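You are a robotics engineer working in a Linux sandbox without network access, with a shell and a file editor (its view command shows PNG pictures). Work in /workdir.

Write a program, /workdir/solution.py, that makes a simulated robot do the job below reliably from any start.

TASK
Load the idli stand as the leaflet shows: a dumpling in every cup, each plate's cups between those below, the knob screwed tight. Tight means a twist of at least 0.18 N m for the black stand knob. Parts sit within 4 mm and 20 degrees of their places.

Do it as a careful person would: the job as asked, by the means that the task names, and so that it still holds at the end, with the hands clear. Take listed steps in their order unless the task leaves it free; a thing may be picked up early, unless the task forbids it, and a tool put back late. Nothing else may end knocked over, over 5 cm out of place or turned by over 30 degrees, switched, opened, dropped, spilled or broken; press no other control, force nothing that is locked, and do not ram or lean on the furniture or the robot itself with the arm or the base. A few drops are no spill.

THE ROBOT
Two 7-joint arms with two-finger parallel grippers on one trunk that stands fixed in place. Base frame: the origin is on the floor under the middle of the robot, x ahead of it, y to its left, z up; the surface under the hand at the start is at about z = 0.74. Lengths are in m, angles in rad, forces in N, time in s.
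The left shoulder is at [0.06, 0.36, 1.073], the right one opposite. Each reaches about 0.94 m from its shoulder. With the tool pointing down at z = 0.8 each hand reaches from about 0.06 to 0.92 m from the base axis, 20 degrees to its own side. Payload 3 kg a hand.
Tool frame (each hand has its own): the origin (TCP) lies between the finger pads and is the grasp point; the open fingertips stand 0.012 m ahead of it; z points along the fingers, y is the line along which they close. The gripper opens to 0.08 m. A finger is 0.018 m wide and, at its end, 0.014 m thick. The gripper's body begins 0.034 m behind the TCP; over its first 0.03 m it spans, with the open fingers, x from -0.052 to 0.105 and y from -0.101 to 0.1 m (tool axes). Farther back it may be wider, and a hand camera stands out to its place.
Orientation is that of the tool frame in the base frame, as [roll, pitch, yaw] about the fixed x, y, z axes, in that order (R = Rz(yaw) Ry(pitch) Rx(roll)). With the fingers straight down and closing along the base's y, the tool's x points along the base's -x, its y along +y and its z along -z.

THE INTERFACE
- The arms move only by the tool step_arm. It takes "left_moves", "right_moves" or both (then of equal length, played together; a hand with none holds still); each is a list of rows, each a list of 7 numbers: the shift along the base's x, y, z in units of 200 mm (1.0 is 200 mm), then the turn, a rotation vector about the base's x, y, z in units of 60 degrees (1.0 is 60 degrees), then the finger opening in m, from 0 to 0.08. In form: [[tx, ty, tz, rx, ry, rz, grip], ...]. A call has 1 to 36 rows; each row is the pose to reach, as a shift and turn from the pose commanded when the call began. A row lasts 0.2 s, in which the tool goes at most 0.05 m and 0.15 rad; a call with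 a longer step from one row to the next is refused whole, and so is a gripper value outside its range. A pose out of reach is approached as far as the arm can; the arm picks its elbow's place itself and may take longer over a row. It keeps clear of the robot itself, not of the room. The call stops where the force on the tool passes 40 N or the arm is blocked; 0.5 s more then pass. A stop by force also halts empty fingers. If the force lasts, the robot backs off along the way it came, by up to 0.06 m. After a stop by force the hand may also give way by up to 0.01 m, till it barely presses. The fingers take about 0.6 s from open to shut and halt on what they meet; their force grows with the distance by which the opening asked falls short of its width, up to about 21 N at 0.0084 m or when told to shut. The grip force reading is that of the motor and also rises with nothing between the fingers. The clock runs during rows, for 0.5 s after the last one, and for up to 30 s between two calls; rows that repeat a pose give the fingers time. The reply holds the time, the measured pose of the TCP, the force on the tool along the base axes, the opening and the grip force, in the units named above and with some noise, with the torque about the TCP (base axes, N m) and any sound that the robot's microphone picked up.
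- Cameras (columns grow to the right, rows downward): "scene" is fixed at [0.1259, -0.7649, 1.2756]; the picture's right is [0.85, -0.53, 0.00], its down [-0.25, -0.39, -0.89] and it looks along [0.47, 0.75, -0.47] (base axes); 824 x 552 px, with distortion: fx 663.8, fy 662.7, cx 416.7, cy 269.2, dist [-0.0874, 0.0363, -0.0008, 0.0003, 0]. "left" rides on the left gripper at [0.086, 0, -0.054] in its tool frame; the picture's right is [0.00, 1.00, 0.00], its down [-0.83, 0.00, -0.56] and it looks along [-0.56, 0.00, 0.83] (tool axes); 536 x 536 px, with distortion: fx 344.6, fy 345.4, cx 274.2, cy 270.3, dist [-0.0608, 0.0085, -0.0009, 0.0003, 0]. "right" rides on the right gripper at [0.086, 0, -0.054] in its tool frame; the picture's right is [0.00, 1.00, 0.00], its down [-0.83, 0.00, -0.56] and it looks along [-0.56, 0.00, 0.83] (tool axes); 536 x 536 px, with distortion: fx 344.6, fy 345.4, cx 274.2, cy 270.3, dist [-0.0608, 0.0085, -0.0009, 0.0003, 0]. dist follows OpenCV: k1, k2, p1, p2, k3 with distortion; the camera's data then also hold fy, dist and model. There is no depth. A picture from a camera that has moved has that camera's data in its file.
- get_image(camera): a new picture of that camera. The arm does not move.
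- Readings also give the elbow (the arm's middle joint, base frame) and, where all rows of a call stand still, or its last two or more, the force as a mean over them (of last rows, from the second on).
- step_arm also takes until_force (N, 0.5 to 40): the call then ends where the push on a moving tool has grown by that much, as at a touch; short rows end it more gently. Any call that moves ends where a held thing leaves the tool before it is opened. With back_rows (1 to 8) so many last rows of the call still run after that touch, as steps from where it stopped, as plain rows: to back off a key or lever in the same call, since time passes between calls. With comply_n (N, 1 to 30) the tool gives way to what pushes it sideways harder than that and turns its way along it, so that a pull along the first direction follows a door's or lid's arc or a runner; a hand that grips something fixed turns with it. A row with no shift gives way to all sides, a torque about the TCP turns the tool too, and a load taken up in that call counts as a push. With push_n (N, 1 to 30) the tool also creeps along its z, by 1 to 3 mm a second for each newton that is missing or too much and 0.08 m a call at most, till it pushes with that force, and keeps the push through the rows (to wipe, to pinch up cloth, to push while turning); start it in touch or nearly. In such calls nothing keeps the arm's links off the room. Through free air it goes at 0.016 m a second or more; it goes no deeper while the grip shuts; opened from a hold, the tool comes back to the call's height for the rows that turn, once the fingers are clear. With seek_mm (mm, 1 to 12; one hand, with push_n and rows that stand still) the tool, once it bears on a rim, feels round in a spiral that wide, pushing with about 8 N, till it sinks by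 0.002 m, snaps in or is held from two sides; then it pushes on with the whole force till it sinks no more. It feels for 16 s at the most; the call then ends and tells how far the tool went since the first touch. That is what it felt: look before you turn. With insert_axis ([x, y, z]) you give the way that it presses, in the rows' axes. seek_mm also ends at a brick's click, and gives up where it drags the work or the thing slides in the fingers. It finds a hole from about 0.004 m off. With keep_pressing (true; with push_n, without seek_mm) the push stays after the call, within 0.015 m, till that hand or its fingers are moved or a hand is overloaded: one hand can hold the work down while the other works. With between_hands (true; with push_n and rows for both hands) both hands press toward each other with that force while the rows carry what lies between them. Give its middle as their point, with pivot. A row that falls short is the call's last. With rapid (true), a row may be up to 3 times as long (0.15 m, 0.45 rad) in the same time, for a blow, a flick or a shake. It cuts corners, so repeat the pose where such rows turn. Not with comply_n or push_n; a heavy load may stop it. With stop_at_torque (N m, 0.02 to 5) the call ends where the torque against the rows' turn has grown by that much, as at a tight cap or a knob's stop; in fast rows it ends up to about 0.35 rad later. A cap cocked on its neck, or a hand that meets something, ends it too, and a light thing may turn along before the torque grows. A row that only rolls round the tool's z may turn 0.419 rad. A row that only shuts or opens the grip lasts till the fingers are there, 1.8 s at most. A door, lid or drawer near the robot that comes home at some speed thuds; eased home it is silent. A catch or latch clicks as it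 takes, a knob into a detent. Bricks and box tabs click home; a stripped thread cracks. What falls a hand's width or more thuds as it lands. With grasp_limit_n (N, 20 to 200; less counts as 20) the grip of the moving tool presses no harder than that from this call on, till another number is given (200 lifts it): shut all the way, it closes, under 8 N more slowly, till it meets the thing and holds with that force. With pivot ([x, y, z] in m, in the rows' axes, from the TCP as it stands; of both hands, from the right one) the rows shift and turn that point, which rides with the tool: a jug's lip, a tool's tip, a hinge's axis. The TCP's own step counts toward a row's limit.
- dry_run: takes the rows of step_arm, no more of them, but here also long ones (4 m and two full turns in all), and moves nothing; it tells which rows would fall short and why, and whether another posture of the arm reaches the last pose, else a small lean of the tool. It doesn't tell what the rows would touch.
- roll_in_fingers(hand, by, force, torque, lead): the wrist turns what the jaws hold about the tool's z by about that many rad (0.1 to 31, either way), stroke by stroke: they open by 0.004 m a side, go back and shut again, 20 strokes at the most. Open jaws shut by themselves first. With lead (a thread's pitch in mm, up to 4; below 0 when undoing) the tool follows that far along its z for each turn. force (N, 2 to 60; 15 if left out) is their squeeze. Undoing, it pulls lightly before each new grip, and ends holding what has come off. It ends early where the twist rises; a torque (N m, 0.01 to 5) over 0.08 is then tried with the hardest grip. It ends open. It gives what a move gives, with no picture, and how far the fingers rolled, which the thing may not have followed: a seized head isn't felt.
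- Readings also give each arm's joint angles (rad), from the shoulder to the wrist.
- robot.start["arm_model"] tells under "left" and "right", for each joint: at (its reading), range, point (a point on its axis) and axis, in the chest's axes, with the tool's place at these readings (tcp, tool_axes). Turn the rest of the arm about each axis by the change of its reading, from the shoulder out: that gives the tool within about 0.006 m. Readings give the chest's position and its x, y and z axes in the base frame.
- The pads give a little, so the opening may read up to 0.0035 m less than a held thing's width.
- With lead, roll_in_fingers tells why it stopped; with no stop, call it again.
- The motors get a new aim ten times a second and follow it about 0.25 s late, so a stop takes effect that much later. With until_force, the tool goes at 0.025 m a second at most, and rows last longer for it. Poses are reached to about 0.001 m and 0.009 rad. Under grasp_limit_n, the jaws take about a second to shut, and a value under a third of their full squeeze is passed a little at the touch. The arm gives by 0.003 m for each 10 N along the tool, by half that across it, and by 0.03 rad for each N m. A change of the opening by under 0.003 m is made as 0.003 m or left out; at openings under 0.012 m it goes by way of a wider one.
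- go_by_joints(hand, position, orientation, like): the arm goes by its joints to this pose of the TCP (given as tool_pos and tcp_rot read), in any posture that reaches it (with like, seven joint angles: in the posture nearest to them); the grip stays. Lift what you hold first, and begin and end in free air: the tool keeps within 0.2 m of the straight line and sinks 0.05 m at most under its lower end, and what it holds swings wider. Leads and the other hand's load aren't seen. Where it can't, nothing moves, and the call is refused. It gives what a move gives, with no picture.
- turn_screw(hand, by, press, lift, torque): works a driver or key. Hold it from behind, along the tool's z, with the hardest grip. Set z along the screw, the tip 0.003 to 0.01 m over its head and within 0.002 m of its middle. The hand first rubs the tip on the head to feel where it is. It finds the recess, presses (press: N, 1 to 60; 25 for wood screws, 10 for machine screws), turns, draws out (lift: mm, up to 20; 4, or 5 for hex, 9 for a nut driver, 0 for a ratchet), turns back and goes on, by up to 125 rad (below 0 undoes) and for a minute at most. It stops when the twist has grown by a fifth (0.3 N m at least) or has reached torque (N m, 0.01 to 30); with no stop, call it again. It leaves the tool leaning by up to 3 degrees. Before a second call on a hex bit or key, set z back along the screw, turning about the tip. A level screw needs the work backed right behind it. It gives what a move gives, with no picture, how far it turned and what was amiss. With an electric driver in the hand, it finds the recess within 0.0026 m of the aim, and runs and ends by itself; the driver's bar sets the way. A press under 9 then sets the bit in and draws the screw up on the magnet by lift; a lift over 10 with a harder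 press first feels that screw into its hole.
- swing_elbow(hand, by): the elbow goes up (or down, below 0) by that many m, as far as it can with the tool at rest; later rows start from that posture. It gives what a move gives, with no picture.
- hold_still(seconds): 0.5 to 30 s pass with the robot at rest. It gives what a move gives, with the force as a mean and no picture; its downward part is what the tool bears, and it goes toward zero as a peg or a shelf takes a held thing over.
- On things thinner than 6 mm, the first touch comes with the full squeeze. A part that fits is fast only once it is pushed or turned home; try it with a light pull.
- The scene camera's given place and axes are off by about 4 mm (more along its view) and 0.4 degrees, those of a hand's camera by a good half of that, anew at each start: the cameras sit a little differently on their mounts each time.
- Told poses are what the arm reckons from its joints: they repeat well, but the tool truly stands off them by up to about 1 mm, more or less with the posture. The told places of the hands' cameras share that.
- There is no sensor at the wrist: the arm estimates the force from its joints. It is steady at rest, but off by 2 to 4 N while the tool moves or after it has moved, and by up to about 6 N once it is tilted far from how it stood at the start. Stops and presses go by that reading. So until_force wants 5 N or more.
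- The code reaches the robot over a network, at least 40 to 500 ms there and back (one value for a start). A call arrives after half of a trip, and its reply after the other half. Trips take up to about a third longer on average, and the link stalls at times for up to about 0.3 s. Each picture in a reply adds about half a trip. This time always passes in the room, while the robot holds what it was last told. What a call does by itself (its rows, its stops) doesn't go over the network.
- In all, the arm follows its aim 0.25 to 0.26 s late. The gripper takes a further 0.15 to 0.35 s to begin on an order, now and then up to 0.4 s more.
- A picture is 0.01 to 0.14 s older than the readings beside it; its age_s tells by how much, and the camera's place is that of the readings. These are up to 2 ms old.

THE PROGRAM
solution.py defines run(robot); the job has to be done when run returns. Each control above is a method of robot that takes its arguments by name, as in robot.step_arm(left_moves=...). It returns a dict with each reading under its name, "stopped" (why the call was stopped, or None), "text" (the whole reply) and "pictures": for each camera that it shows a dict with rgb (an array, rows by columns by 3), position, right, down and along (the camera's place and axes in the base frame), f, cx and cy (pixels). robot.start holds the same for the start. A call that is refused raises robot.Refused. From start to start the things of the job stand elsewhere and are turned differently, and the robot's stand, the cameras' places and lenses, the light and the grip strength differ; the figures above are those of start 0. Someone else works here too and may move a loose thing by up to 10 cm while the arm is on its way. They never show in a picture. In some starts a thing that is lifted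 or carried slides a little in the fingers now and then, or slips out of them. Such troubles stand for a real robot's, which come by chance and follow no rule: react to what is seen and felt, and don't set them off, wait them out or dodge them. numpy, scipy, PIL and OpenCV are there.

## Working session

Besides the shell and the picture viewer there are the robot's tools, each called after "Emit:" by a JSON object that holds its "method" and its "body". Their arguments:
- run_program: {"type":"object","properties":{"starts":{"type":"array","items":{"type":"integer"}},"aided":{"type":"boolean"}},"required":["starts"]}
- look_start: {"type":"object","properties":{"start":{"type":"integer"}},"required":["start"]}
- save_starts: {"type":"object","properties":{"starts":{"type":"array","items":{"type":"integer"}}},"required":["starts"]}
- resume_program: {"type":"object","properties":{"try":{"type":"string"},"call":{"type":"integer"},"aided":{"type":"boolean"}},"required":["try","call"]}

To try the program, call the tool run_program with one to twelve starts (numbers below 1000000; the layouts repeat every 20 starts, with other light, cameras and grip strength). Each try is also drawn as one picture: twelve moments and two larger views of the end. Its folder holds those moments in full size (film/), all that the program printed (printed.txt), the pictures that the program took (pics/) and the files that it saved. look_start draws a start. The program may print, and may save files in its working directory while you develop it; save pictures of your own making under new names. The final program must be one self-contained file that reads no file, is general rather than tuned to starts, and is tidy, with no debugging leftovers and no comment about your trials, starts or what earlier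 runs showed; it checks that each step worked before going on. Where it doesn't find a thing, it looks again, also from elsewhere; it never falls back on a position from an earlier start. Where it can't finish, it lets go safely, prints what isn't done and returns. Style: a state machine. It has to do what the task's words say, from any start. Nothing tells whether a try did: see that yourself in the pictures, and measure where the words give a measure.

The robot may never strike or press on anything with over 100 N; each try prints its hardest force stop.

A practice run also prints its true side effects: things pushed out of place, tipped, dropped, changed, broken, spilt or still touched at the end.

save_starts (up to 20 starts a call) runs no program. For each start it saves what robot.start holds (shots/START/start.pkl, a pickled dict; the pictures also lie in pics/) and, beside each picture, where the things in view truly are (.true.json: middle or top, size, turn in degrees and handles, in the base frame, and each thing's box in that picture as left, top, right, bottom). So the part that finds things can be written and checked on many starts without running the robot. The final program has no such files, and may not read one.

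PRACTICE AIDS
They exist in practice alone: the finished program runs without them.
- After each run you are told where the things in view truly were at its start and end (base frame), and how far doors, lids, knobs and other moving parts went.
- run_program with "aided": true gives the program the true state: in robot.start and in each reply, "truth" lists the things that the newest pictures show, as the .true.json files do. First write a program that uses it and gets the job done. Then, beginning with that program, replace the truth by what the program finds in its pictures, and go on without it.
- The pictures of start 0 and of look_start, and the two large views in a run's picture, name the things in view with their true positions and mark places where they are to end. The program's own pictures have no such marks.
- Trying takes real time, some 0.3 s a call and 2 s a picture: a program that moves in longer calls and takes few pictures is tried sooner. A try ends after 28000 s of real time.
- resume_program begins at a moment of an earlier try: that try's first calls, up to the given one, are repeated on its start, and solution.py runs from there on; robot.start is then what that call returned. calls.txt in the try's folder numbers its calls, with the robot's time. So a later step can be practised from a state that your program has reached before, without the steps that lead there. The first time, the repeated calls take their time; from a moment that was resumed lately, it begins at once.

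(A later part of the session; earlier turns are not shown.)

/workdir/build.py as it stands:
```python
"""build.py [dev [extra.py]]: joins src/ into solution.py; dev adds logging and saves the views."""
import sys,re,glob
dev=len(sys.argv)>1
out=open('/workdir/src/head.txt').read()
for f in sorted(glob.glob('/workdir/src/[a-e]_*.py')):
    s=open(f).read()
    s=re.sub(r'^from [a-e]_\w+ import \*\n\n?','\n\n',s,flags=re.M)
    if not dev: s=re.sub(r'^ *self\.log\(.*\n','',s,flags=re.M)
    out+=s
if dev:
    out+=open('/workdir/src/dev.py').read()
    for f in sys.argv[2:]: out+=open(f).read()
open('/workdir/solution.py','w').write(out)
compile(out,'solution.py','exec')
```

View /workdir/tmp/o.png

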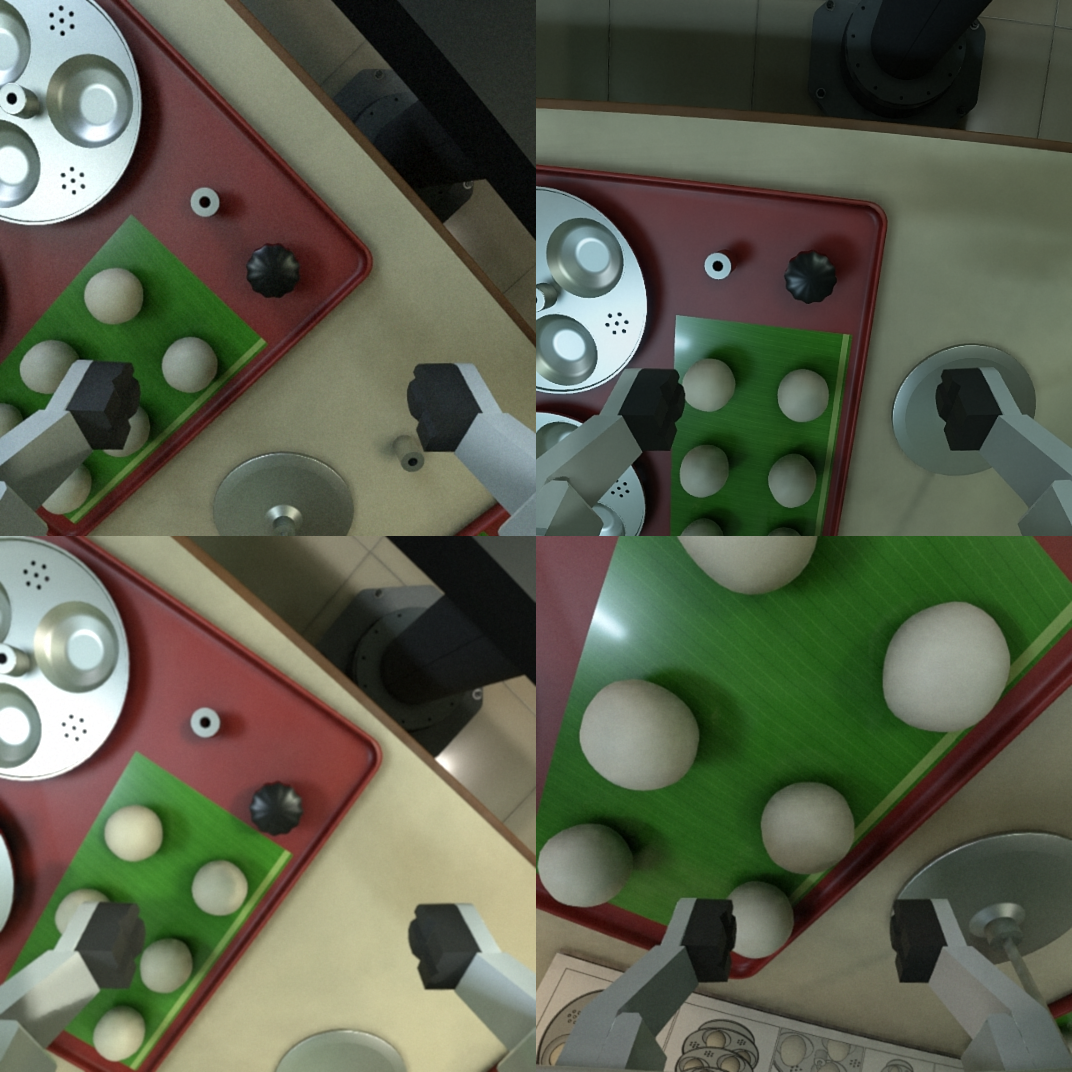

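```bash
cd /workdir; python build.py dev
```

```text
(no output)
```

Emit:
{"method": "run_program", "body": {"starts": [103,27,28,29,30,31,32,33,34,35,36,38]}}

```text
start 103: the program ran to its end; ended at 1408 s after 788 calls; force stops 0; side effects: none; picture: runs/050_start103/film.png
truly, at the start (base frame, m): idli stand middle [0.538, 0.02, 0.826], turned -100.0 degrees; idli plate middle [0.402, 0.369, 0.756], turned -89.0 degrees; rice dumpling middle [0.455, 0.243, 0.761], turned -89.0 degrees; rice dumpling middle [0.53, 0.243, 0.761], turned -39.0 degrees; rice dumpling middle [0.605, 0.244, 0.761], turned 11.0 degrees; steel spacer middle [0.365, 0.24, 0.754], turned -89.0 degrees; idli plate middle [0.42, -0.328, 0.756], turned -79.0 degrees; rice dumpling middle [0.481, -0.205, 0.761], turned -74.0 degrees; rice dumpling middle [0.556, -0.211, 0.761], turned -24.0 degrees; rice dumpling middle [0.63, -0.216, 0.761], turned 26.0 degrees; steel spacer middle [0.391, -0.197, 0.754], turned -94.0 degrees; idli plate middle [0.576, 0.371, 0.756], turned -59.0 degrees; rice dumpling middle [0.456, 0.173, 0.761], turned -49.0 degrees; rice dumpling middle [0.531, 0.173, 0.761], turned 1.0 degrees; rice dumpling middle [0.606, 0.174, 0.761], turned 51.0 degrees; steel spacer middle [0.441, 0.033, 0.75], turned 165.0 degrees
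truly, at the end (base frame, m): idli stand middle [0.537, 0.02, 0.826], turned -108.0 degrees; idli plate middle [0.537, 0.02, 0.85], turned -100.0 degrees; rice dumpling middle [0.521, 0.061, 0.857], turned 22.0 degrees; rice dumpling middle [0.579, 0.012, 0.857], turned -60.0 degrees; rice dumpling middle [0.509, -0.014, 0.857], turned -84.0 degrees; idli plate middle [0.537, 0.02, 0.89], turned -47.0 degrees; rice dumpling middle [0.569, 0.05, 0.897], turned -107.0 degrees; rice dumpling middle [0.495, 0.028, 0.817], turned 24.0 degrees; rice dumpling middle [0.496, 0.033, 0.897], turned -88.0 degrees; steel spacer middle [0.537, 0.021, 0.872], turned -108.0 degrees; idli plate middle [0.537, 0.02, 0.77], turned -98.0 degrees; rice dumpling middle [0.521, 0.06, 0.777], turned 132.0 degrees; idli plate middle [0.537, 0.02, 0.81], turned -40.0 degrees; rice dumpling middle [0.553, -0.021, 0.817], turned -114.0 degrees; rice dumpling middle [0.547, -0.022, 0.897], turned -131.0 degrees; black stand knob middle [0.537, 0.02, 0.916], turned -156.0 degrees
approach: the dumpling is not where it was

start 27: the program ran to its end; ended at 1731 s after 764 calls; force stops 0; side effects: none; picture: runs/050_start27/film.png
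truly, at the start (base frame, m): idli stand middle [0.492, 0.068, 0.826], turned -100.0 degrees; idli plate middle [0.433, 0.435, 0.756], turned -92.0 degrees; rice dumpling middle [0.482, 0.306, 0.761], turned -92.0 degrees; rice dumpling middle [0.557, 0.304, 0.761], turned -42.0 degrees; rice dumpling middle [0.632, 0.302, 0.761], turned 8.0 degrees; steel spacer middle [0.392, 0.307, 0.754], turned -92.0 degrees; idli plate middle [0.423, -0.302, 0.756], turned -69.0 degrees; rice dumpling middle [0.461, -0.17, 0.761], turned -64.0 degrees; rice dumpling middle [0.536, -0.162, 0.761], turned -14.0 degrees; rice dumpling middle [0.61, -0.154, 0.761], turned 36.0 degrees; steel spacer middle [0.371, -0.178, 0.754], turned -84.0 degrees; idli plate middle [0.607, 0.43, 0.756], turned -62.0 degrees; rice dumpling middle [0.48, 0.237, 0.761], turned -52.0 degrees; rice dumpling middle [0.555, 0.234, 0.761], turned -2.0 degrees; rice dumpling middle [0.63, 0.232, 0.761], turned 48.0 degrees; steel spacer middle [0.623, 0.146, 0.75], turned -19.0 degrees
truly, at the end (base frame, m): idli stand middle [0.491, 0.069, 0.826], turned -103.0 degrees; idli plate middle [0.491, 0.069, 0.77], turned -93.0 degrees; rice dumpling middle [0.47, 0.031, 0.857], turned -139.0 degrees; rice dumpling middle [0.47, 0.107, 0.857], turned 110.0 degrees; rice dumpling middle [0.509, 0.031, 0.897], turned -142.0 degrees; idli plate middle [0.491, 0.069, 0.89], turned -32.0 degrees; rice dumpling middle [0.514, 0.106, 0.897], turned -95.0 degrees; rice dumpling middle [0.448, 0.072, 0.897], turned 102.0 degrees; idli plate middle [0.491, 0.07, 0.85], turned -91.0 degrees; rice dumpling middle [0.536, 0.069, 0.857], turned 45.0 degrees; idli plate middle [0.491, 0.069, 0.81], turned -30.0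 degrees; black stand knob middle [0.491, 0.069, 0.916], turned -20.0 degrees; red tray middle [0.518, 0.358, 0.746], turned -92.0 degrees

start 28: the program ran to its end; ended at 1370 s after 684 calls; force stops 0; side effects: none; picture: runs/050_start28/film.png
truly, at the start (base frame, m): idli stand middle [0.548, -0.006, 0.826], turned -101.0 degrees; idli plate middle [0.42, 0.376, 0.756], turned -90.0 degrees; rice dumpling middle [0.472, 0.249, 0.761], turned -90.0 degrees; rice dumpling middle [0.547, 0.249, 0.761], turned -40.0 degrees; rice dumpling middle [0.622, 0.249, 0.761], turned 10.0 degrees; steel spacer middle [0.382, 0.247, 0.754], turned -90.0 degrees; idli plate middle [0.42, -0.336, 0.756], turned -75.0 degrees; rice dumpling middle [0.472, -0.209, 0.761], turned -70.0 degrees; rice dumpling middle [0.547, -0.209, 0.761], turned -20.0 degrees; rice dumpling middle [0.622, -0.209, 0.761], turned 30.0 degrees; steel spacer middle [0.382, -0.207, 0.754], turned -90.0 degrees; idli plate middle [0.594, 0.376, 0.756], turned -60.0 degrees; rice dumpling middle [0.472, 0.179, 0.761], turned -50.0 degrees; rice dumpling middle [0.547, 0.179, 0.761], turned 0.0 degrees; rice dumpling middle [0.622, 0.179, 0.761], turned 50.0 degrees; steel spacer middle [0.399, 0.0, 0.75], turned 125.0 degrees
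truly, at the end (base frame, m): idli stand middle [0.549, -0.004, 0.826], turned -103.0 degrees; idli plate middle [0.549, -0.004, 0.89], turned -34.0 degrees; rice dumpling middle [0.573, 0.031, 0.897], turned -169.0 degrees; rice dumpling middle [0.506, 0.0, 0.897], turned -66.0 degrees; rice dumpling middle [0.569, -0.044, 0.897], turned 91.0 degrees; idli plate middle [0.549, -0.003, 0.81], turned -153.0 degrees; rice dumpling middle [0.525, -0.04, 0.857], turned 72.0 degrees; rice dumpling middle [0.531, 0.036, 0.857], turned 102.0 degrees; idli plate middle [0.549, -0.003, 0.85], turned -94.0 degrees; rice dumpling middle [0.571, 0.035, 0.817], turned 12.0 degrees; rice dumpling middle [0.504, -0.001, 0.817], turned -78.0 degrees; idli plate middle [0.548, -0.004, 0.77], turned -93.0 degrees; rice dumpling middle [0.528, 0.035, 0.777], turned 67.0 degrees; black stand knob middle [0.549, -0.004, 0.916], turned -139.0 degrees; red tray middle [0.507, 0.302, 0.746], turned -90.0 degrees; red tray middle [0.507, -0.261, 0.746], turned -90.0 degrees
grip: the fingers did not close on the plate

start 29: the program ran to its end; ended at 1309 s after 595 calls; force stops 0; side effects: none; picture: runs/050_start29/film.png
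truly, at the start (base frame, m): idli stand middle [0.592, 0.066, 0.826], turned -86.0 degrees; idli plate middle [0.461, 0.431, 0.756], turned -91.0 degrees; rice dumpling middle [0.512, 0.304, 0.761], turned -91.0 degrees; rice dumpling middle [0.587, 0.303, 0.761], turned -41.0 degrees; rice dumpling middle [0.662, 0.302, 0.761], turned 9.0 degrees; steel spacer middle [0.422, 0.303, 0.754], turned -91.0 degrees; idli plate middle [0.47, -0.286, 0.756], turned -75.0 degrees; rice dumpling middle [0.522, -0.159, 0.761], turned -70.0 degrees; rice dumpling middle [0.597, -0.159, 0.761], turned -20.0 degrees; rice dumpling middle [0.672, -0.159, 0.761], turned 30.0 degrees; steel spacer middle [0.432, -0.157, 0.754], turned -90.0 degrees; idli plate middle [0.635, 0.43, 0.756], turned -61.0 degrees; rice dumpling middle [0.509, 0.247, 0.761], turned -73.0 degrees; rice dumpling middle [0.587, 0.233, 0.761], turned -1.0 degrees; rice dumpling middle [0.662, 0.232, 0.761], turned 49.0 degrees; steel spacer middle [0.448, 0.083, 0.75], turned -26.0 degrees
truly, at the end (base frame, m): idli stand middle [0.595, 0.066, 0.826], turned -92.0 degrees; idli plate middle [0.594, 0.065, 0.85], turned -97.0 degrees; rice dumpling middle [0.62, 0.101, 0.897], turned -60.0 degrees; rice dumpling middle [0.613, 0.025, 0.897], turned -22.0 degrees; idli plate middle [0.595, 0.065, 0.89], turned -35.0 degrees; rice dumpling middle [0.567, 0.029, 0.857], turned 107.0 degrees; rice dumpling middle [0.576, 0.106, 0.857], turned 44.0 degrees; rice dumpling middle [0.552, 0.07, 0.897], turned 48.0 degrees; idli plate middle [0.595, 0.065, 0.77], turned -95.0 degrees; idli plate middle [0.595, 0.065, 0.81], turned -36.0 degrees; rice dumpling middle [0.575, 0.105, 0.777], turned 58.0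 degrees; rice dumpling middle [0.551, 0.07, 0.817], turned 77.0 degrees; black stand knob middle [0.595, 0.066, 0.916], turned -146.0 degrees; red tray middle [0.548, 0.357, 0.746], turned -91.0 degrees

start 30: the program ran to its end; ended at 1142 s after 602 calls; force stops 0; side effects: none; picture: runs/050_start30/film.png
truly, at the start (base frame, m): idli stand middle [0.586, 0.02, 0.826], turned -100.0 degrees; idli plate middle [0.476, 0.381, 0.756], turned -90.0 degrees; rice dumpling middle [0.528, 0.254, 0.761], turned -90.0 degrees; rice dumpling middle [0.603, 0.254, 0.761], turned -40.0 degrees; rice dumpling middle [0.678, 0.253, 0.761], turned 10.0 degrees; steel spacer middle [0.438, 0.253, 0.754], turned -90.0 degrees; idli plate middle [0.47, -0.336, 0.756], turned -75.0 degrees; rice dumpling middle [0.522, -0.209, 0.761], turned -70.0 degrees; rice dumpling middle [0.597, -0.209, 0.761], turned -20.0 degrees; rice dumpling middle [0.672, -0.209, 0.761], turned 30.0 degrees; steel spacer middle [0.432, -0.207, 0.754], turned -90.0 degrees; idli plate middle [0.65, 0.38, 0.756], turned -60.0 degrees; rice dumpling middle [0.527, 0.184, 0.761], turned -50.0 degrees; rice dumpling middle [0.602, 0.184, 0.761], turned 0.0 degrees; rice dumpling middle [0.677, 0.183, 0.761], turned 50.0 degrees; steel spacer middle [0.455, 0.214, 0.754], turned -116.0 degrees
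truly, at the end (base frame, m): idli stand middle [0.587, 0.022, 0.826], turned -104.0 degrees; idli plate middle [0.587, 0.022, 0.81], turned -35.0 degrees; rice dumpling middle [0.606, -0.018, 0.897], turned -116.0 degrees; rice dumpling middle [0.545, 0.027, 0.897], turned -71.0 degrees; rice dumpling middle [0.613, 0.057, 0.897], turned 39.0 degrees; idli plate middle [0.587, 0.022, 0.89], turned -36.0 degrees; rice dumpling middle [0.569, 0.064, 0.857], turned -6.0 degrees; rice dumpling middle [0.561, -0.013, 0.857], turned -141.0 degrees; idli plate middle [0.587, 0.023, 0.77], turned -95.0 degrees; idli plate middle [0.587, 0.022, 0.85], turned -96.0 degrees; black stand knob middle [0.587, 0.022, 0.916], turned -122.0 degrees; red tray middle [0.563, 0.307, 0.746], turned -90.0 degrees; red tray middle [0.557, -0.262, 0.746], turned -90.0 degrees

start 31: the program ran to its end; ended at 1474 s after 719 calls; force stops 0; side effects: none; picture: runs/050_start31/film.png
truly, at the start (base frame, m): idli stand middle [0.496, 0.063, 0.826], turned -74.0 degrees; idli plate middle [0.422, 0.421, 0.756], turned -88.0 degrees; rice dumpling middle [0.48, 0.297, 0.761], turned -88.0 degrees; rice dumpling middle [0.555, 0.3, 0.761], turned -38.0 degrees; rice dumpling middle [0.63, 0.303, 0.761], turned 12.0 degrees; steel spacer middle [0.39, 0.291, 0.754], turned -88.0 degrees; idli plate middle [0.42, -0.286, 0.756], turned -75.0 degrees; rice dumpling middle [0.472, -0.159, 0.761], turned -70.0 degrees; rice dumpling middle [0.547, -0.159, 0.761], turned -20.0 degrees; rice dumpling middle [0.622, -0.159, 0.761], turned 30.0 degrees; steel spacer middle [0.382, -0.157, 0.754], turned -90.0 degrees; idli plate middle [0.596, 0.429, 0.756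], turned -58.0 degrees; rice dumpling middle [0.483, 0.227, 0.761], turned -48.0 degrees; rice dumpling middle [0.558, 0.23, 0.761], turned 2.0 degrees; rice dumpling middle [0.633, 0.233, 0.761], turned 52.0 degrees; steel spacer middle [0.384, 0.142, 0.75], turned -18.0 degrees
truly, at the end (base frame, m): idli plate middle [0.496, 0.063, 0.77], turned -100.0 degrees; rice dumpling middle [0.509, 0.021, 0.896], turned -81.0 degrees; rice dumpling middle [0.454, 0.072, 0.896], turned -27.0 degrees; idli plate middle [0.495, 0.063, 0.81], turned -46.0 degrees; rice dumpling middle [0.487, 0.105, 0.857], turned -25.0 degrees; rice dumpling middle [0.462, 0.034, 0.857], turned -161.0 degrees; rice dumpling middle [0.525, 0.093, 0.896], turned 86.0 degrees; idli plate middle [0.496, 0.063, 0.85], turned -108.0 degrees; idli plate middle [0.496, 0.063, 0.89], turned 77.0 degrees; black stand knob middle [0.496, 0.063, 0.916], turned 164.0 degrees; red tray middle [0.513, 0.351, 0.746], turned -88.0 degrees
tighten: the knob is not tight yet

start 32: the program ran to its end; ended at 1581 s after 669 calls; force stops 0; side effects: none; picture: runs/050_start32/film.png
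truly, at the start (base frame, m): idli stand middle [0.472, 0.02, 0.826], turned -86.0 degrees; idli plate middle [0.374, 0.362, 0.756], turned -89.0 degrees; rice dumpling middle [0.428, 0.236, 0.761], turned -89.0 degrees; rice dumpling middle [0.503, 0.237, 0.761], turned -39.0 degrees; rice dumpling middle [0.578, 0.238, 0.761], turned 11.0 degrees; steel spacer middle [0.338, 0.232, 0.754], turned -89.0 degrees; idli plate middle [0.367, -0.342, 0.756], turned -78.0 degrees; rice dumpling middle [0.425, -0.217, 0.761], turned -73.0 degrees; rice dumpling middle [0.5, -0.221, 0.761], turned -23.0 degrees; rice dumpling middle [0.575, -0.224, 0.761], turned 27.0 degrees; steel spacer middle [0.335, -0.211, 0.754], turned -93.0 degrees; idli plate middle [0.548, 0.364, 0.756], turned -59.0 degrees; rice dumpling middle [0.429, 0.166, 0.761], turned -49.0 degrees; rice dumpling middle [0.499, 0.155, 0.761], turned 122.0 degrees; rice dumpling middle [0.579, 0.168, 0.761], turned 51.0 degrees; steel spacer middle [0.361, 0.141, 0.754], turned -71.0 degrees
truly, at the end (base frame, m): idli stand middle [0.471, 0.023, 0.826], turned -89.0 degrees; idli plate middle [0.47, 0.023, 0.81], turned -154.0 degrees; rice dumpling middle [0.445, -0.013, 0.857], turned -169.0 degrees; rice dumpling middle [0.513, 0.02, 0.857], turned -56.0 degrees; rice dumpling middle [0.451, 0.062, 0.857], turned 170.0 degrees; steel spacer middle [0.47, 0.023, 0.872], turned -100.0 degrees; idli plate middle [0.47, 0.023, 0.85], turned -94.0 degrees; rice dumpling middle [0.494, 0.061, 0.897], turned -54.0 degrees; rice dumpling middle [0.428, 0.027, 0.897], turned -8.0 degrees; rice dumpling middle [0.489, -0.016, 0.897], turned 101.0 degrees; idli plate middle [0.471, 0.023, 0.77], turned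 -93.0 degrees; rice dumpling middle [0.45, 0.062, 0.777], turned -124.0 degrees; idli plate middle [0.471, 0.023, 0.89], turned -154.0 degrees; rice dumpling middle [0.427, 0.025, 0.817], turned -168.0 degrees; black stand knob middle [0.471, 0.023, 0.916], turned -159.0 degrees; red tray middle [0.462, 0.289, 0.746], turned -89.0 degrees
grip: the left arm stopped: stopped in row 4 (left hand): the held thing left the tool; the commanded pose is now the measured one
grip: the right arm stopped: stopped in row 4 (right hand): the held thing left the tool; the commanded pose is now the measured one

start 33: the program ran to its end; ended at 1329 s after 639 calls; force stops 0; side effects: none; picture: runs/050_start33/film.png
truly, at the start (base frame, m): idli stand middle [0.509, 0.074, 0.826], turned -97.0 degrees; idli plate middle [0.416, 0.432, 0.756], turned -89.0 degrees; rice dumpling middle [0.469, 0.306, 0.761], turned -89.0 degrees; rice dumpling middle [0.544, 0.307, 0.761], turned -39.0 degrees; rice dumpling middle [0.619, 0.308, 0.761], turned 11.0 degrees; steel spacer middle [0.379, 0.303, 0.754], turned -89.0 degrees; idli plate middle [0.429, -0.29, 0.756], turned -75.0 degrees; rice dumpling middle [0.481, -0.163, 0.761], turned -70.0 degrees; rice dumpling middle [0.556, -0.162, 0.761], turned -20.0 degrees; rice dumpling middle [0.631, -0.162, 0.761], turned 30.0 degrees; steel spacer middle [0.391, -0.161, 0.754], turned -90.0 degrees; idli plate middle [0.59, 0.434, 0.756], turned -59.0 degrees; rice dumpling middle [0.47, 0.236, 0.761], turned -49.0 degrees; rice dumpling middle [0.545, 0.237, 0.761], turned 1.0 degrees; rice dumpling middle [0.631, 0.243, 0.761], turned -104.0 degrees; steel spacer middle [0.386, 0.106, 0.75],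 turned -154.0 degrees
truly, at the end (base frame, m): idli stand middle [0.512, 0.074, 0.826], turned -100.0 degrees; idli plate middle [0.511, 0.074, 0.85], turned -96.0 degrees; rice dumpling middle [0.486, 0.038, 0.857], turned -84.0 degrees; rice dumpling middle [0.529, 0.034, 0.897], turned -25.0 degrees; idli plate middle [0.512, 0.073, 0.81], turned -35.0 degrees; rice dumpling middle [0.493, 0.114, 0.857], turned -10.0 degrees; rice dumpling middle [0.537, 0.11, 0.897], turned -4.0 degrees; rice dumpling middle [0.47, 0.08, 0.897], turned 91.0 degrees; idli plate middle [0.512, 0.074, 0.77], turned -94.0 degrees; rice dumpling middle [0.468, 0.077, 0.817], turned 131.0 degrees; idli plate middle [0.512, 0.074, 0.89], turned -36.0 degrees; rice dumpling middle [0.493, 0.113, 0.777], turned 17.0 degrees; rice dumpling middle [0.538, 0.11, 0.817], turned -139.0 degrees; black stand knob middle [0.512, 0.074, 0.916], turned 4.0 degrees; red tray middle [0.504, 0.359, 0.746], turned -89.0 degrees

start 34: the program ran to its end; ended at 2826 s after 796 calls; force stops 0; side effects: none; picture: runs/050_start34/film.png
truly, at the start (base frame, m): idli stand middle [0.466, 0.062, 0.826], turned -66.0 degrees; idli plate middle [0.357, 0.434, 0.756], turned -91.0 degrees; rice dumpling middle [0.408, 0.307, 0.761], turned -91.0 degrees; rice dumpling middle [0.483, 0.306, 0.761], turned -41.0 degrees; rice dumpling middle [0.558, 0.305, 0.761], turned 9.0 degrees; steel spacer middle [0.318, 0.306, 0.754], turned -91.0 degrees; idli plate middle [0.376, -0.278, 0.756], turned -76.0 degrees; rice dumpling middle [0.43, -0.152, 0.761], turned -71.0 degrees; rice dumpling middle [0.505, -0.153, 0.761], turned -21.0 degrees; rice dumpling middle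 [0.58, -0.154, 0.761], turned 29.0 degrees; steel spacer middle [0.34, -0.148, 0.754], turned -91.0 degrees; idli plate middle [0.531, 0.432, 0.756], turned -61.0 degrees; rice dumpling middle [0.418, 0.227, 0.761], turned -88.0 degrees; rice dumpling middle [0.482, 0.236, 0.761], turned -1.0 degrees; rice dumpling middle [0.557, 0.235, 0.761], turned 49.0 degrees; steel spacer middle [0.359, 0.21, 0.754], turned 25.0 degrees
truly, at the end (base frame, m): idli stand middle [0.467, 0.061, 0.826], turned -66.0 degrees; idli plate middle [0.357, 0.434, 0.756], turned -91.0 degrees; rice dumpling middle [0.408, 0.307, 0.761], turned -91.0 degrees; rice dumpling middle [0.483, 0.306, 0.761], turned -41.0 degrees; rice dumpling middle [0.558, 0.305, 0.761], turned 9.0 degrees; idli plate middle [0.467, 0.061, 0.77], turned -89.0 degrees; rice dumpling middle [0.511, 0.062, 0.857], turned -75.0 degrees; rice dumpling middle [0.445, 0.099, 0.857], turned 45.0 degrees; rice dumpling middle [0.445, 0.023, 0.857], turned -135.0 degrees; steel spacer middle [0.156, -0.157, 0.054], turned -31.0 degrees; idli plate middle [0.466, 0.061, 0.85], turned -89.0 degrees; rice dumpling middle [0.489, 0.024, 0.817], turned -139.0 degrees; rice dumpling middle [0.489, 0.1, 0.817], turned 80.0 degrees; rice dumpling middle [0.424, 0.061, 0.817], turned -130.0 degrees; idli plate middle [0.467, 0.062, 0.81], turned -29.0 degrees; rice dumpling middle [0.512, 0.062, 0.777], turned -34.0 degrees
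grip: the right arm stopped: stopped in row 7 (right hand): the held thing left the tool; the commanded pose is now the measured one
approach: no spacer is seen where it can be gripped
approach: no spacer is seen where it can be gripped
approach: no spacer is seen where it can be gripped
approach: no spacer is seen where it can be gripped
approach: no spacer is seen where it can be gripped
approach: no spacer is seen where it can be gripped
approach: no spacer is seen where it can be gripped
approach: no spacer is seen where it can be gripped
approach: no spacer is seen where it can be gripped
approach: no spacer is seen where it can be gripped
approach: no spacer is seen where it can be gripped
approach: no spacer is seen where it can be gripped
approach: no spacer is seen where it can be gripped
approach: no spacer is seen where it can be gripped
approach: no spacer is seen where it can be gripped
approach: no spacer is seen where it can be gripped
approach: no spacer is seen where it can be gripped
approach: no spacer is seen where it can be gripped
approach: no spacer is seen where it can be gripped
approach: no spacer is seen where it can be gripped
Not done: the stand holds 3 of 4 plates, 9 of 12 dumplings and 2 of 3 spacers; the knob is not tight.

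start 35: the program ran to its end; ended at 1269 s after 656 calls; force stops 0; side effects: none; picture: runs/050_start35/film.png
truly, at the start (base frame, m): idli stand middle [0.573, 0.074, 0.826], turned -77.0 degrees; idli plate middle [0.473, 0.41, 0.756], turned -90.0 degrees; rice dumpling middle [0.525, 0.283, 0.761], turned -90.0 degrees; rice dumpling middle [0.6, 0.283, 0.761], turned -40.0 degrees; rice dumpling middle [0.675, 0.283, 0.761], turned 10.0 degrees; steel spacer middle [0.435, 0.281, 0.754], turned -90.0 degrees; idli plate middle [0.473, -0.283, 0.756], turned -72.0 degrees; rice dumpling middle [0.519, -0.154, 0.761], turned -67.0 degrees; rice dumpling middle [0.594, -0.15, 0.761], turned -17.0 degrees; rice dumpling middle [0.668, -0.146, 0.761], turned 33.0 degrees; steel spacer middle [0.429, -0.156, 0.754], turned -87.0 degrees; idli plate middle [0.647, 0.41, 0.756], turned -60.0 degrees; rice dumpling middle [0.525, 0.213, 0.761], turned -50.0 degrees; rice dumpling middle [0.6, 0.213, 0.761], turned 0.0 degrees; rice dumpling middle [0.675, 0.213, 0.761], turned 50.0 degrees; steel spacer middle [0.689, 0.12, 0.75], turned 82.0 degrees
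truly, at the end (base frame, m): idli stand middle [0.574, 0.074, 0.826], turned -80.0 degrees; idli plate middle [0.574, 0.074, 0.81], turned -33.0 degrees; rice dumpling middle [0.55, 0.038, 0.857], turned -168.0 degrees; rice dumpling middle [0.598, 0.11, 0.897], turned 41.0 degrees; idli plate middle [0.574, 0.073, 0.89], turned -33.0 degrees; rice dumpling middle [0.531, 0.076, 0.897], turned -57.0 degrees; rice dumpling middle [0.555, 0.115, 0.857], turned 44.0 degrees; rice dumpling middle [0.594, 0.036, 0.897], turned 101.0 degrees; idli plate middle [0.574, 0.074, 0.77], turned -93.0 degrees; rice dumpling middle [0.554, 0.113, 0.777], turned -91.0 degrees; idli plate middle [0.574, 0.074, 0.85], turned 26.0 degrees; rice dumpling middle [0.531, 0.077, 0.817], turned 76.0 degrees; black stand knob middle [0.574, 0.074, 0.916], turned 162.0 degrees; red tray middle [0.56, 0.336, 0.746], turned -90.0 degrees
approach: the spacer is not where it was
approach: the dumpling is not where it was

start 36: the program ran to its end; ended at 1366 s after 620 calls; force stops 0; side effects: none; picture: runs/050_start36/film.png
truly, at the start (base frame, m): idli stand middle [0.513, 0.015, 0.826], turned -83.0 degrees; idli plate middle [0.395, 0.379, 0.756], turned -89.0 degrees; rice dumpling middle [0.449, 0.253, 0.761], turned -89.0 degrees; rice dumpling middle [0.524, 0.253, 0.761], turned -39.0 degrees; rice dumpling middle [0.599, 0.254, 0.761], turned 11.0 degrees; steel spacer middle [0.359, 0.249, 0.754], turned -89.0 degrees; idli plate middle [0.426, -0.325, 0.756], turned -77.0 degrees; rice dumpling middle [0.482, -0.199, 0.761], turned -72.0 degrees; rice dumpling middle [0.557, -0.201, 0.761], turned -22.0 degrees; rice dumpling middle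 [0.631, -0.204, 0.761], turned 28.0 degrees; steel spacer middle [0.392, -0.194, 0.754], turned -92.0 degrees; idli plate middle [0.569, 0.381, 0.756], turned -59.0 degrees; rice dumpling middle [0.45, 0.183, 0.761], turned -49.0 degrees; rice dumpling middle [0.525, 0.183, 0.761], turned 1.0 degrees; rice dumpling middle [0.61, 0.182, 0.761], turned 31.0 degrees; steel spacer middle [0.396, 0.15, 0.754], turned 33.0 degrees
truly, at the end (base frame, m): idli stand middle [0.513, 0.014, 0.826], turned -85.0 degrees; idli plate middle [0.513, 0.014, 0.89], turned -34.0 degrees; rice dumpling middle [0.532, -0.027, 0.897], turned -119.0 degrees; rice dumpling middle [0.47, 0.016, 0.897], turned -65.0 degrees; rice dumpling middle [0.537, 0.048, 0.897], turned -79.0 degrees; idli plate middle [0.513, 0.013, 0.81], turned -34.0 degrees; rice dumpling middle [0.557, 0.011, 0.857], turned -67.0 degrees; rice dumpling middle [0.496, 0.054, 0.857], turned 46.0 degrees; rice dumpling middle [0.488, -0.022, 0.857], turned -139.0 degrees; idli plate middle [0.512, 0.014, 0.77], turned -93.0 degrees; rice dumpling middle [0.493, 0.052, 0.777], turned -170.0 degrees; rice dumpling middle [0.469, 0.016, 0.817], turned -109.0 degrees; idli plate middle [0.513, 0.014, 0.85], turned 26.0 degrees; rice dumpling middle [0.538, 0.05, 0.817], turned 11.0 degrees; black stand knob middle [0.513, 0.014, 0.916], turned -142.0 degrees; red tray middle [0.483, 0.305, 0.746], turned -89.0 degrees
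approach: the dumpling is not where it was

start 38: the program ran to its end; ended at 1137 s after 596 calls; force stops 0; side effects: none; picture: runs/050_start38/film.png
truly, at the start (base frame, m): idli stand middle [0.576, 0.038, 0.826], turned -87.0 degrees; idli plate middle [0.478, 0.422, 0.756], turned -93.0 degrees; rice dumpling middle [0.524, 0.293, 0.761], turned -93.0 degrees; rice dumpling middle [0.599, 0.289, 0.761], turned -43.0 degrees; rice dumpling middle [0.674, 0.286, 0.761], turned 7.0 degrees; steel spacer middle [0.434, 0.295, 0.754], turned -93.0 degrees; idli plate middle [0.47, -0.286, 0.756], turned -75.0 degrees; rice dumpling middle [0.522, -0.159, 0.761], turned -70.0 degrees; rice dumpling middle [0.597, -0.159, 0.761], turned -20.0 degrees; rice dumpling middle [0.672, -0.159, 0.761], turned 30.0 degrees; steel spacer middle [0.432, -0.157, 0.754], turned -90.0 degrees; idli plate middle [0.652, 0.414, 0.756], turned -63.0 degrees; rice dumpling middle [0.521, 0.223, 0.761], turned -53.0 degrees; rice dumpling middle [0.615, 0.201, 0.761], turned -15.0 degrees; rice dumpling middle [0.684, 0.211, 0.761], turned -84.0 degrees; steel spacer middle [0.448, 0.197, 0.754], turned -129.0 degrees
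truly, at the end (base frame, m): idli stand middle [0.575, 0.036, 0.826], turned -95.0 degrees; idli plate middle [0.575, 0.036, 0.89], turned -39.0 degrees; rice dumpling middle [0.59, -0.006, 0.897], turned -123.0 degrees; rice dumpling middle [0.532, 0.043, 0.897], turned -86.0 degrees; rice dumpling middle [0.602, 0.069, 0.897], turned 36.0 degrees; idli plate middle [0.575, 0.036, 0.81], turned -37.0 degrees; rice dumpling middle [0.558, 0.076, 0.857], turned -16.0 degrees; rice dumpling middle [0.547, 0.001, 0.857], turned -144.0 degrees; idli plate middle [0.575, 0.036, 0.85], turned -98.0 degrees; idli plate middle [0.574, 0.036, 0.77], turned -98.0 degrees; black stand knob middle [0.575, 0.036, 0.916], turned -136.0 degrees; red tray middle [0.561, 0.344, 0.746], turned -93.0 degrees
```

```bash
cd /workdir; python tmp/sum.py 50 | cut -c1-200 | grep -vE "dumpling gaps|held 0|pokes [89]$" | awk '!(/no spacer is seen/ && c++>0)'; grep -c "straighten" runs/050*/log.txt | tr '\n' ' '; grep -H " turn \|standup" runs/050*/log.txt | cut -c1-150
```

```text
== 050_start103 cpu 284
 plate yaws [0.0, -0.4, -0.7, -6.4]
 pokes 11
 wedge peaks [8.8, 7.7, 6.5, 8.0, 8.1, 6.1, 7.8, 8.8, 9.3, 8.6, 9.2, 7.6, 6.2, 4.4, 9.3, 9.1, 7.0, 9.1, 8.3, 9.5, 6.6, 9.2]
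 twist n 23 mean8 [0.01, 0.04, 0.08, 0.2] 0.2712 z 930.5 930.4
    209 TROUBLE approach: the dumpling is not where it was
== 050_start27 cpu 246
 plate yaws [-0.2, 4.2, 3.6, 3.2]
 wedge peaks [5.7, 10.0, 8.3, 8.2, 8.9, 8.1, 6.6, 8.6, 5.0, 8.9, 7.4, 5.1, 8.1, 6.0, 7.9, 10.2, 5.9, 8.3, 11.1, 6.8, 9.4, 9.1, 5.6]
 twist n 23 mean8 [0.01, 0.06, 0.1, 0.19] 0.2557 z 931.8 930.8
== 050_start28 cpu 275
 plate yaws [-0.1, 0.2, -0.3, -0.2]
 wedge peaks [0.4, 8.2, 6.1, 9.1, 5.2, 7.0, 6.0, 6.6, 6.2, 5.9, 8.3, 1.5, 7.8, 8.1, 3.1, 4.8]
 twist n 22 mean8 [0.01, 0.07, 0.15, 0.23] 0.2636 z 931.0 929.9
    205 TROUBLE grip: the fingers did not close on the plate
== 050_start29 cpu 224
 plate yaws [0.3, 0.4, -0.3, 1.7]
 wedge peaks [4.5, 4.4, 6.1, 5.3, 2.4, 3.0, 4.2, 2.8, 4.2, 1.9, 4.7, 2.5]
 twist n 27 mean8 [0.04, 0.08, 0.09, 0.11, 0.21] 0.2558 z 930.6 928.1
== 050_start30 cpu 203
 plate yaws [0.1, 0.3, -0.1, -0.4]
 wedge peaks [3.3, 3.5, 4.4, 2.2, 4.0, 4.3, 3.0, 5.0, 2.9, 5.6, 2.0, 3.5]
 twist n 25 mean8 [0.03, 0.05, 0.09, 0.15, 0.24] 0.2582 z 930.1 927.8
== 050_start31 cpu 258
 plate yaws [0.2, -5.6, -6.0, -1.1]
 wedge peaks [2.0, 7.5, 7.6, 8.5, 6.9, 5.9, 6.6, 4.1, 7.2, 8.4, 6.8, 8.5, 7.7, 7.7, 7.4]
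 twist n 38 mean8 [0.02, -0.01, 0.0, 0.11, 0.14, 0.13, 0.43, 0.4] 0.4015 z 931.0 930.9
    648 TROUBLE tighten: the knob is not tight yet
== 050_start32 cpu 282
 plate yaws [-0.1, -0.2, -0.2, 0.6]
 wedge peaks [2.1, 4.5, 6.4, 7.1, 10.0, 6.0, 2.6, 6.7, 5.0, 4.2, 5.4, 6.1, 4.5]
 twist n 21 mean8 [0.09, 0.15, 0.2, 0.25] 0.2828 z 930.3 930.2
    176   ! grip step_arm stopped in row 4 (left hand): the held thing left the tool; the commanded pose is now the measured one [] [([-0.6, -0.8, 1.9], 0.0, 30.6, 0.8395)]
    176 TROUBLE grip: the left arm stopped: stopped in row 4 (left hand): the held thing left the tool; the commanded pose is now the measured one
    461   ! grip step_arm stopped in row 4 (right hand): the held thing left the tool; the commanded pose is now the measured one [] [([1.2, -1.4, -1.3], 0.0, 31.4, 0.8391)]
    461 TROUBLE grip: the right arm stopped: stopped in row 4 (right hand): the held thing left the tool; the commanded pose is now the measured one
== 050_start33 cpu 220
 plate yaws [-0.4, -1.1, -1.6, -1.8]
 wedge peaks [7.4, 6.5, 7.6, 3.6, 8.8, 6.5, 6.0, 6.9, 8.4, 7.0, 5.8, 8.0, 8.8, 7.4, 4.9]
 twist n 24 mean8 [0.04, 0.08, 0.13, 0.2, 0.28] 0.2753 z 931.8 930.3
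== 050_start34 cpu 1672
 plate yaws [0.4, 0.2, 1.0]
 pokes 5
 wedge peaks [1.7, 1.6, 4.1, 4.8, 4.4, 2.4, 3.2, 3.2, 3.3]
    407   ! grip step_arm stopped in row 7 (right hand): the held thing left the tool; the commanded pose is now the measured one [] [([1.8, -3.6, -0.9], 0.0, 26.0, 0.9095)]
    407 TROUBLE grip: the right arm stopped: stopped in row 7 (right hand): the held thing left the tool; the commanded pose is now the measured one
    408   ! recover step_arm None ['heard: thud, thud'] [([1.6, -3.1, -0.9], 0.0, 26.3, 0.9094)]
    430 TROUBLE approach: no spacer is seen where it can be gripped
== 050_start35 cpu 286
 plate yaws [-0.3, -0.2, 0.0, 0.9]
 wedge peaks [4.4, 7.4, 5.8, 7.3, 6.9, 4.4, 7.1, 8.5, 4.8, 4.6, 7.4, 6.7, 5.4]
 twist n 22 mean8 [0.01, 0.12, 0.2, 0.24] 0.2778 z 930.2 929.8
    153 TROUBLE approach: the spacer is not where it was
    336 TROUBLE approach: the dumpling is not where it was
== 050_start36 cpu 255
 plate yaws [0.1, -0.9, -0.6, 0.0]
 wedge peaks [4.0, 4.6, 6.4, 3.5, 3.4, 4.9, 5.2, 4.0, 1.6, 2.9, 3.1, 4.0]
 twist n 25 mean8 [0.0, 0.06, 0.13, 0.21, 0.24] 0.2648 z 931.2 927.9
    312 TROUBLE approach: the dumpling is not where it was
== 050_start38 cpu 218
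 plate yaws [0.2, 0.9, 1.0, 0.2]
 wedge peaks [4.5, 6.3, 4.1, 4.3, 3.0, 4.1, 3.5, 3.7, 5.3, 5.7, 5.8, 5.6]
 twist n 18 mean8 [0.1, 0.14, 0.23] 0.2706 z 930.9 930.3
runs/050_start103/log.txt:0 runs/050_start27/log.txt:0 runs/050_start28/log.txt:0 runs/050_start29/log.txt:0 runs/050_start30/log.txt:0 runs/050_start31/log.txt:0 runs/050_start32/log.txt:0 runs/050_start33/log.txt:0 runs/050_start34/log.txt:0 runs/050_start35/log.txt:0 runs/050_start36/log.txt:0 runs/050_start38/log.txt:0 runs/050_start34/log.txt: 196 turn -11.94 -16.19
```

```bash
cd /workdir; grep -E "wedge|approach dump|grip dump" runs/050_start27/log.txt | cut -c1-120 | head -50; echo; awk '$1>=195 && $1<=235' runs/050_start28/log.txt | cut -c1-170; echo; grep -E "idle|twist|rolled|eased|inspect None" runs/050_start31/log.txt | cut -c1-150
```

```text
  70 approach dumpling left [0.48 0.238 0.744 0] [-40 12] -40 [0.665 -0.743 0 0]
  82 wedge [-0.8 -1.4 1.4 3.9 5.7 1 0.8 0.9]
  82 grip dumpling 0.0354 0.0364 1.4 3.4 [0.771 -0.644 0.742]
  96 approach dumpling left [0.555 0.235 0.744 0] [-40 12] -40 [-0.0182 -0.625 0 0]
 107 wedge [0.5 0.6 3.3 4.1 7 7.8 10] refused
 112 approach dumpling left [0.555 0.235 0.744 0] [35 12] 35 [1.5 -0.323 0 0]
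 124 wedge [0.6 0.8 4.4 5.2 7.2 7.4 8.3 4.2]
 124 grip dumpling 0.0359 0.0368 1.1 5.6 [2.16 -0.0785 2.14]
 140 approach dumpling right [0.528 -0.0933 0.744 0] [40 12] 40 [0.912 -0.2 0.336 0]
 150 wedge [-0.5 -0.7 2.1 5.4 5.4 8.2] refused
 155 approach dumpling right [0.528 -0.0935 0.745 0] [-35 12] -35 [0.428 0.637 0 0]
 167 wedge [0 0.6 3.8 4.8 5.6 7.6 8.9 6.3]
 167 grip dumpling 0.0362 0.0368 3.6 6.5 [0.907 0.583 3.31]
 221 approach dumpling right [0.453 -0.102 0.745 0] [40 12] 40 [0.962 -0.196 0 0]
 232 wedge [-0.2 0.6 2.8 4.2 5.8 7.3 8.1] refused
 237 approach dumpling right [0.454 -0.102 0.745 0] [-50 12] -50 [0.429 1.47 0 0]
 249 wedge [-0.2 -0.9 2.9 3.5 4.1 5.6 6.6 2.2]
 249 grip dumpling 0.0355 0.0366 1.2 4.2 [0.39 0.0181 1.41]
 262 approach dumpling right [0.604 -0.0859 0.745 0] [80 12] 80 [-1.1 0.0749 0 0]
 272 wedge [1.5 1.9 4 5 7.4 8.6] refused
 277 approach dumpling right [0.603 -0.0859 0.745 0] [-30 12] -30 [0.241 2.19 0 0]
 289 wedge [-0.1 0.9 2.2 4.1 5 2.8 2.2 2.7]
 289 grip dumpling 0.0355 0.0368 0.7 3.3 [0.168 -0.214 0.906]
 303 approach dumpling right [0.535 -0.164 0.745 0] [20 12] 20 [1.07 0.755 0 0]
 314 wedge [-0.6 -0.3 1.8 3.7 5.6 7.6 8.9] refused
 319 approach dumpling right [0.536 -0.163 0.745 0] [65 12] 65 [-0.0482 -0.767 0 0]
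 331 wedge [-0.1 -0.1 2.3 4.2 5.6 7.4 1.2 1.8]
 331 grip dumpling 0.0352 0.0362 1.7 3.1 [-0.0784 0.259 0.906]
 383 approach dumpling left [0.63 0.233 0.744 0] [-30 12] -30 [-0.737 -0.818 0 0]
 395 wedge [-0.4 -0.7 1.8 3.3 5.1 1 1.7 1.5]
 395 grip dumpling 0.0354 0.0364 1.4 3.5 [0.428 0.153 0.842]
 409 approach dumpling left [0.482 0.308 0.744 0] [-5 12] -5 [-0.28 -1.4 0 0]
 420 wedge [0.6 0.3 3.8 5.1 7.7 7.9 8.1] refused
 425 approach dumpling left [0.481 0.307 0.744 0] [-50 12] -50 [0.329 -0.98 0 0]
 437 wedge [0 0.2 2.4 4.4 6 5 0.8 0.9]
 437 grip dumpling 0.0357 0.0368 0.7 3.9 [1.26 0.26 0.642]
 451 approach dumpling left [0.557 0.305 0.744 0] [-5 12] -5 [-0.433 -1.72 0 0]
 463 wedge [0.3 0.6 3.4 5 5.6 7.9 7.1 1.5]
 463 grip dumpling 0.0359 0.0369 0.3 2.7 [0.903 0.389 0.442]
 517 approach dumpling right [0.462 -0.171 0.745 0] [25 12] 25 [-1.65 0.836 0 0]
 528 wedge [-0.3 0.7 4 5.3 7.6 8 10.2] refused
 533 approach dumpling right [0.461 -0.171 0.745 0] [70 12] 70 [-0.244 -0.203 0 0]
 545 wedge [0.3 0.1 2.6 5.2 5.9 3.6 0.7 2.9]
 545 grip dumpling 0.0355 0.0364 1.7 3.2 [-0.554 0.193 1.41]
 558 approach dumpling right [0.61 -0.156 0.745 0] [20 12] 20 [-0.452 0.963 0 0]
 568 wedge [1.1 1.3 3.3 5.7 6.9 8.3] refused
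 573 approach dumpling right [0.61 -0.155 0.745 0] [65 12] 65 [0.919 -0.306 0 0]
 585 wedge [0.8 0.5 4 5.4 6.6 7.9 9 11.1] refused
 590 approach dumpling right [0.611 -0.155 0.745 0] [-25 12] -25 [1.12 1.03 0 0]
 602 wedge [0.7 0.8 2.8 4.1 6.2 6.8 4 2.7]

 197 inspect spacer dz -0.6632 yaw 0.03687 at [548 -4.86] [0.862] [0.838 0.865 0.681] off [0.663 1.19 3.2] collar 0.7232 knob 0.06235 1111
 197 q left [0.283 0.255 0.347 2.02 -0.195 1.01 -0.487]
 201 approach plate right [0.418 -0.336 0.744 0.263] [65 38] 110 [-3.07 -1.07 6.81 66.4]
 205 grip plate 0 0 31.1 [415 -337 780]
 205 TROUBLE grip: the fingers did not close on the plate
 225 survey {'plate': 3, 'spacer': 2, 'dumpling': 9, 'knob': 1, 'toppled spacer': 0} [0.547 0 0.74] 0.6962
 227 inspect None dz -0.7481 yaw 0.02681 at [547 -4.6] [0.854] [0.772 0.897 0.779] off [0.665 1.13 2.47] collar 0.6782 knob 0.01919 1111
 227 q left [0.258 0.244 0.386 2.04 -0.14 1.02 -0.154]
 231 approach plate right [0.421 -0.33 0.742 0.322] [10 38] -68.41 [0.42 2.11 3.56 0.405]
 235 grip plate 0.018 0 40.3 [422 -328 775]
 235 down plate 0.018 0 40.3 -1 [0.241 -0.523 0.397]

 576   ! screw_on roll_in_fingers the twist at the wrist rose to the torque asked for [] []
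 576 rolled [494 62 934] the twist at the wrist rose to the torque asked for
 579 inspect None dz -1.202 yaw 177.7 at [494 63.5] [0.82] [0.652 0.896 0.762] off [2.25 1.22 2.03] collar -0.0181 knob 0.7647 1111
 611 idle right 95 0.1377 0.06612 [0.09 0.03 0.07 0.09 0.08 0.25 0.24 0.15 0.16 0.18 0.15 0.1 0.08 0.12 0.12 0.14 0.15 0.23 0.18 0.21 0.2 0.22 0.27 0.
 616 twist -0.02767 -0.02767 931 14.9 0.0324
 617 twist -0.08767 -0.05767 931 15.5 0.0324
 618 twist 0.002333 -0.03767 931 16.5 0.0324
 619 twist 0.08233 -0.007667 931 16.3 0.0324
 620 twist 0.07233 0.008333 931.1 14.2 0.0324
 621 twist 0.02233 0.01067 931.1 14.1 0.0324
 622 twist 0.02233 0.01233 931.1 16.3 0.0324
 623 twist 0.04233 0.01608 931.1 15.2 0.0324
 624 twist -0.01767 0.01733 931 16.6 0.0324
 625 twist -0.03767 0.02358 931 14.7 0.0324
 626 twist -0.1077 0.009833 931 15.8 0.0324
 627 twist -0.03767 -0.005167 931 15.2 0.0324
 628 twist 0.02233 -0.01142 931 15 0.0324
 629 twist 0.04233 -0.008917 931 16.6 0.0324
 630 twist 0.07233 -0.002667 931 15.2 0.0324
 631 twist 0.08233 0.002333 931 16.7 0.0324
 632 twist 0.2223 0.03233 931 15.6 0.0324
 633 twist 0.09233 0.04858 931 15.1 0.0324
 634 twist 0.1723 0.08358 931 15.2 0.0324
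 635 twist 0.1723 0.1098 930.9 15 0.0324
 636 twist 0.2023 0.1323 930.9 15.2 0.0324
 637 twist 0.03233 0.1311 930.9 15.8 0.0324
 638 twist 0.09233 0.1336 930.9 15.2 0.0324
 639 twist 0.1023 0.1361 930.9 14.9 0.0324
 640 twist 0.09233 0.1198 930.9 14.9 0.0324
 641 twist 0.2023 0.1336 930.9 16.2 0.0324
 642 twist 0.2023 0.1373 930.9 16.8 0.0324
 643 twist 0.1423 0.1336 930.9 17.1 0.0324
 644 twist -0.007667 0.1073 930.9 17.1 0.0324
 645 twist 0.08233 0.1136 930.9 14.6 0.0324
 648 eased 930.9 0.5
 668 inspect None dz -0.2764 yaw 173.8 at [494 64.1] [0.795] [0.899 0.775 0.758] off [1.27 1.14 1.03] collar 0.01441 knob 0.8408 1111
 700 idle left 15 0.031 0.09948 [0.05 0.08 0.12 0.09 0.03 0.14 0.03 0.09 0.1 0.05 -0.03 -0.15 -0.08 -0.15 -0.14 -0.05 -0.09 -0.05 0.04 -0.02 -0.02 0.0
 705 twist 0.379 0.379 931.1 15.4 0.0325
 706 twist 0.479 0.429 931 16.4 0.0325
 707 twist 0.349 0.4023 931 16.9 0.0325
 708 twist 0.389 0.399 931 17.2 0.0325
 709 twist 0.379 0.395 931 15.1 0.0325
 710 twist 0.419 0.399 930.9 15.8 0.0325
 711 twist 0.459 0.4076 930.9 15.2 0.0325
 712 twist 0.359 0.4015 930.9 17.6 0.0325
 715 eased 931 1
 718 inspect None dz -0.418 yaw 166.6 at [496 63.1] [0.803] [0.904 0.736 0.796] off [1.54 1.24 1.71] collar 0.1677 knob 0.8452 1111
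```

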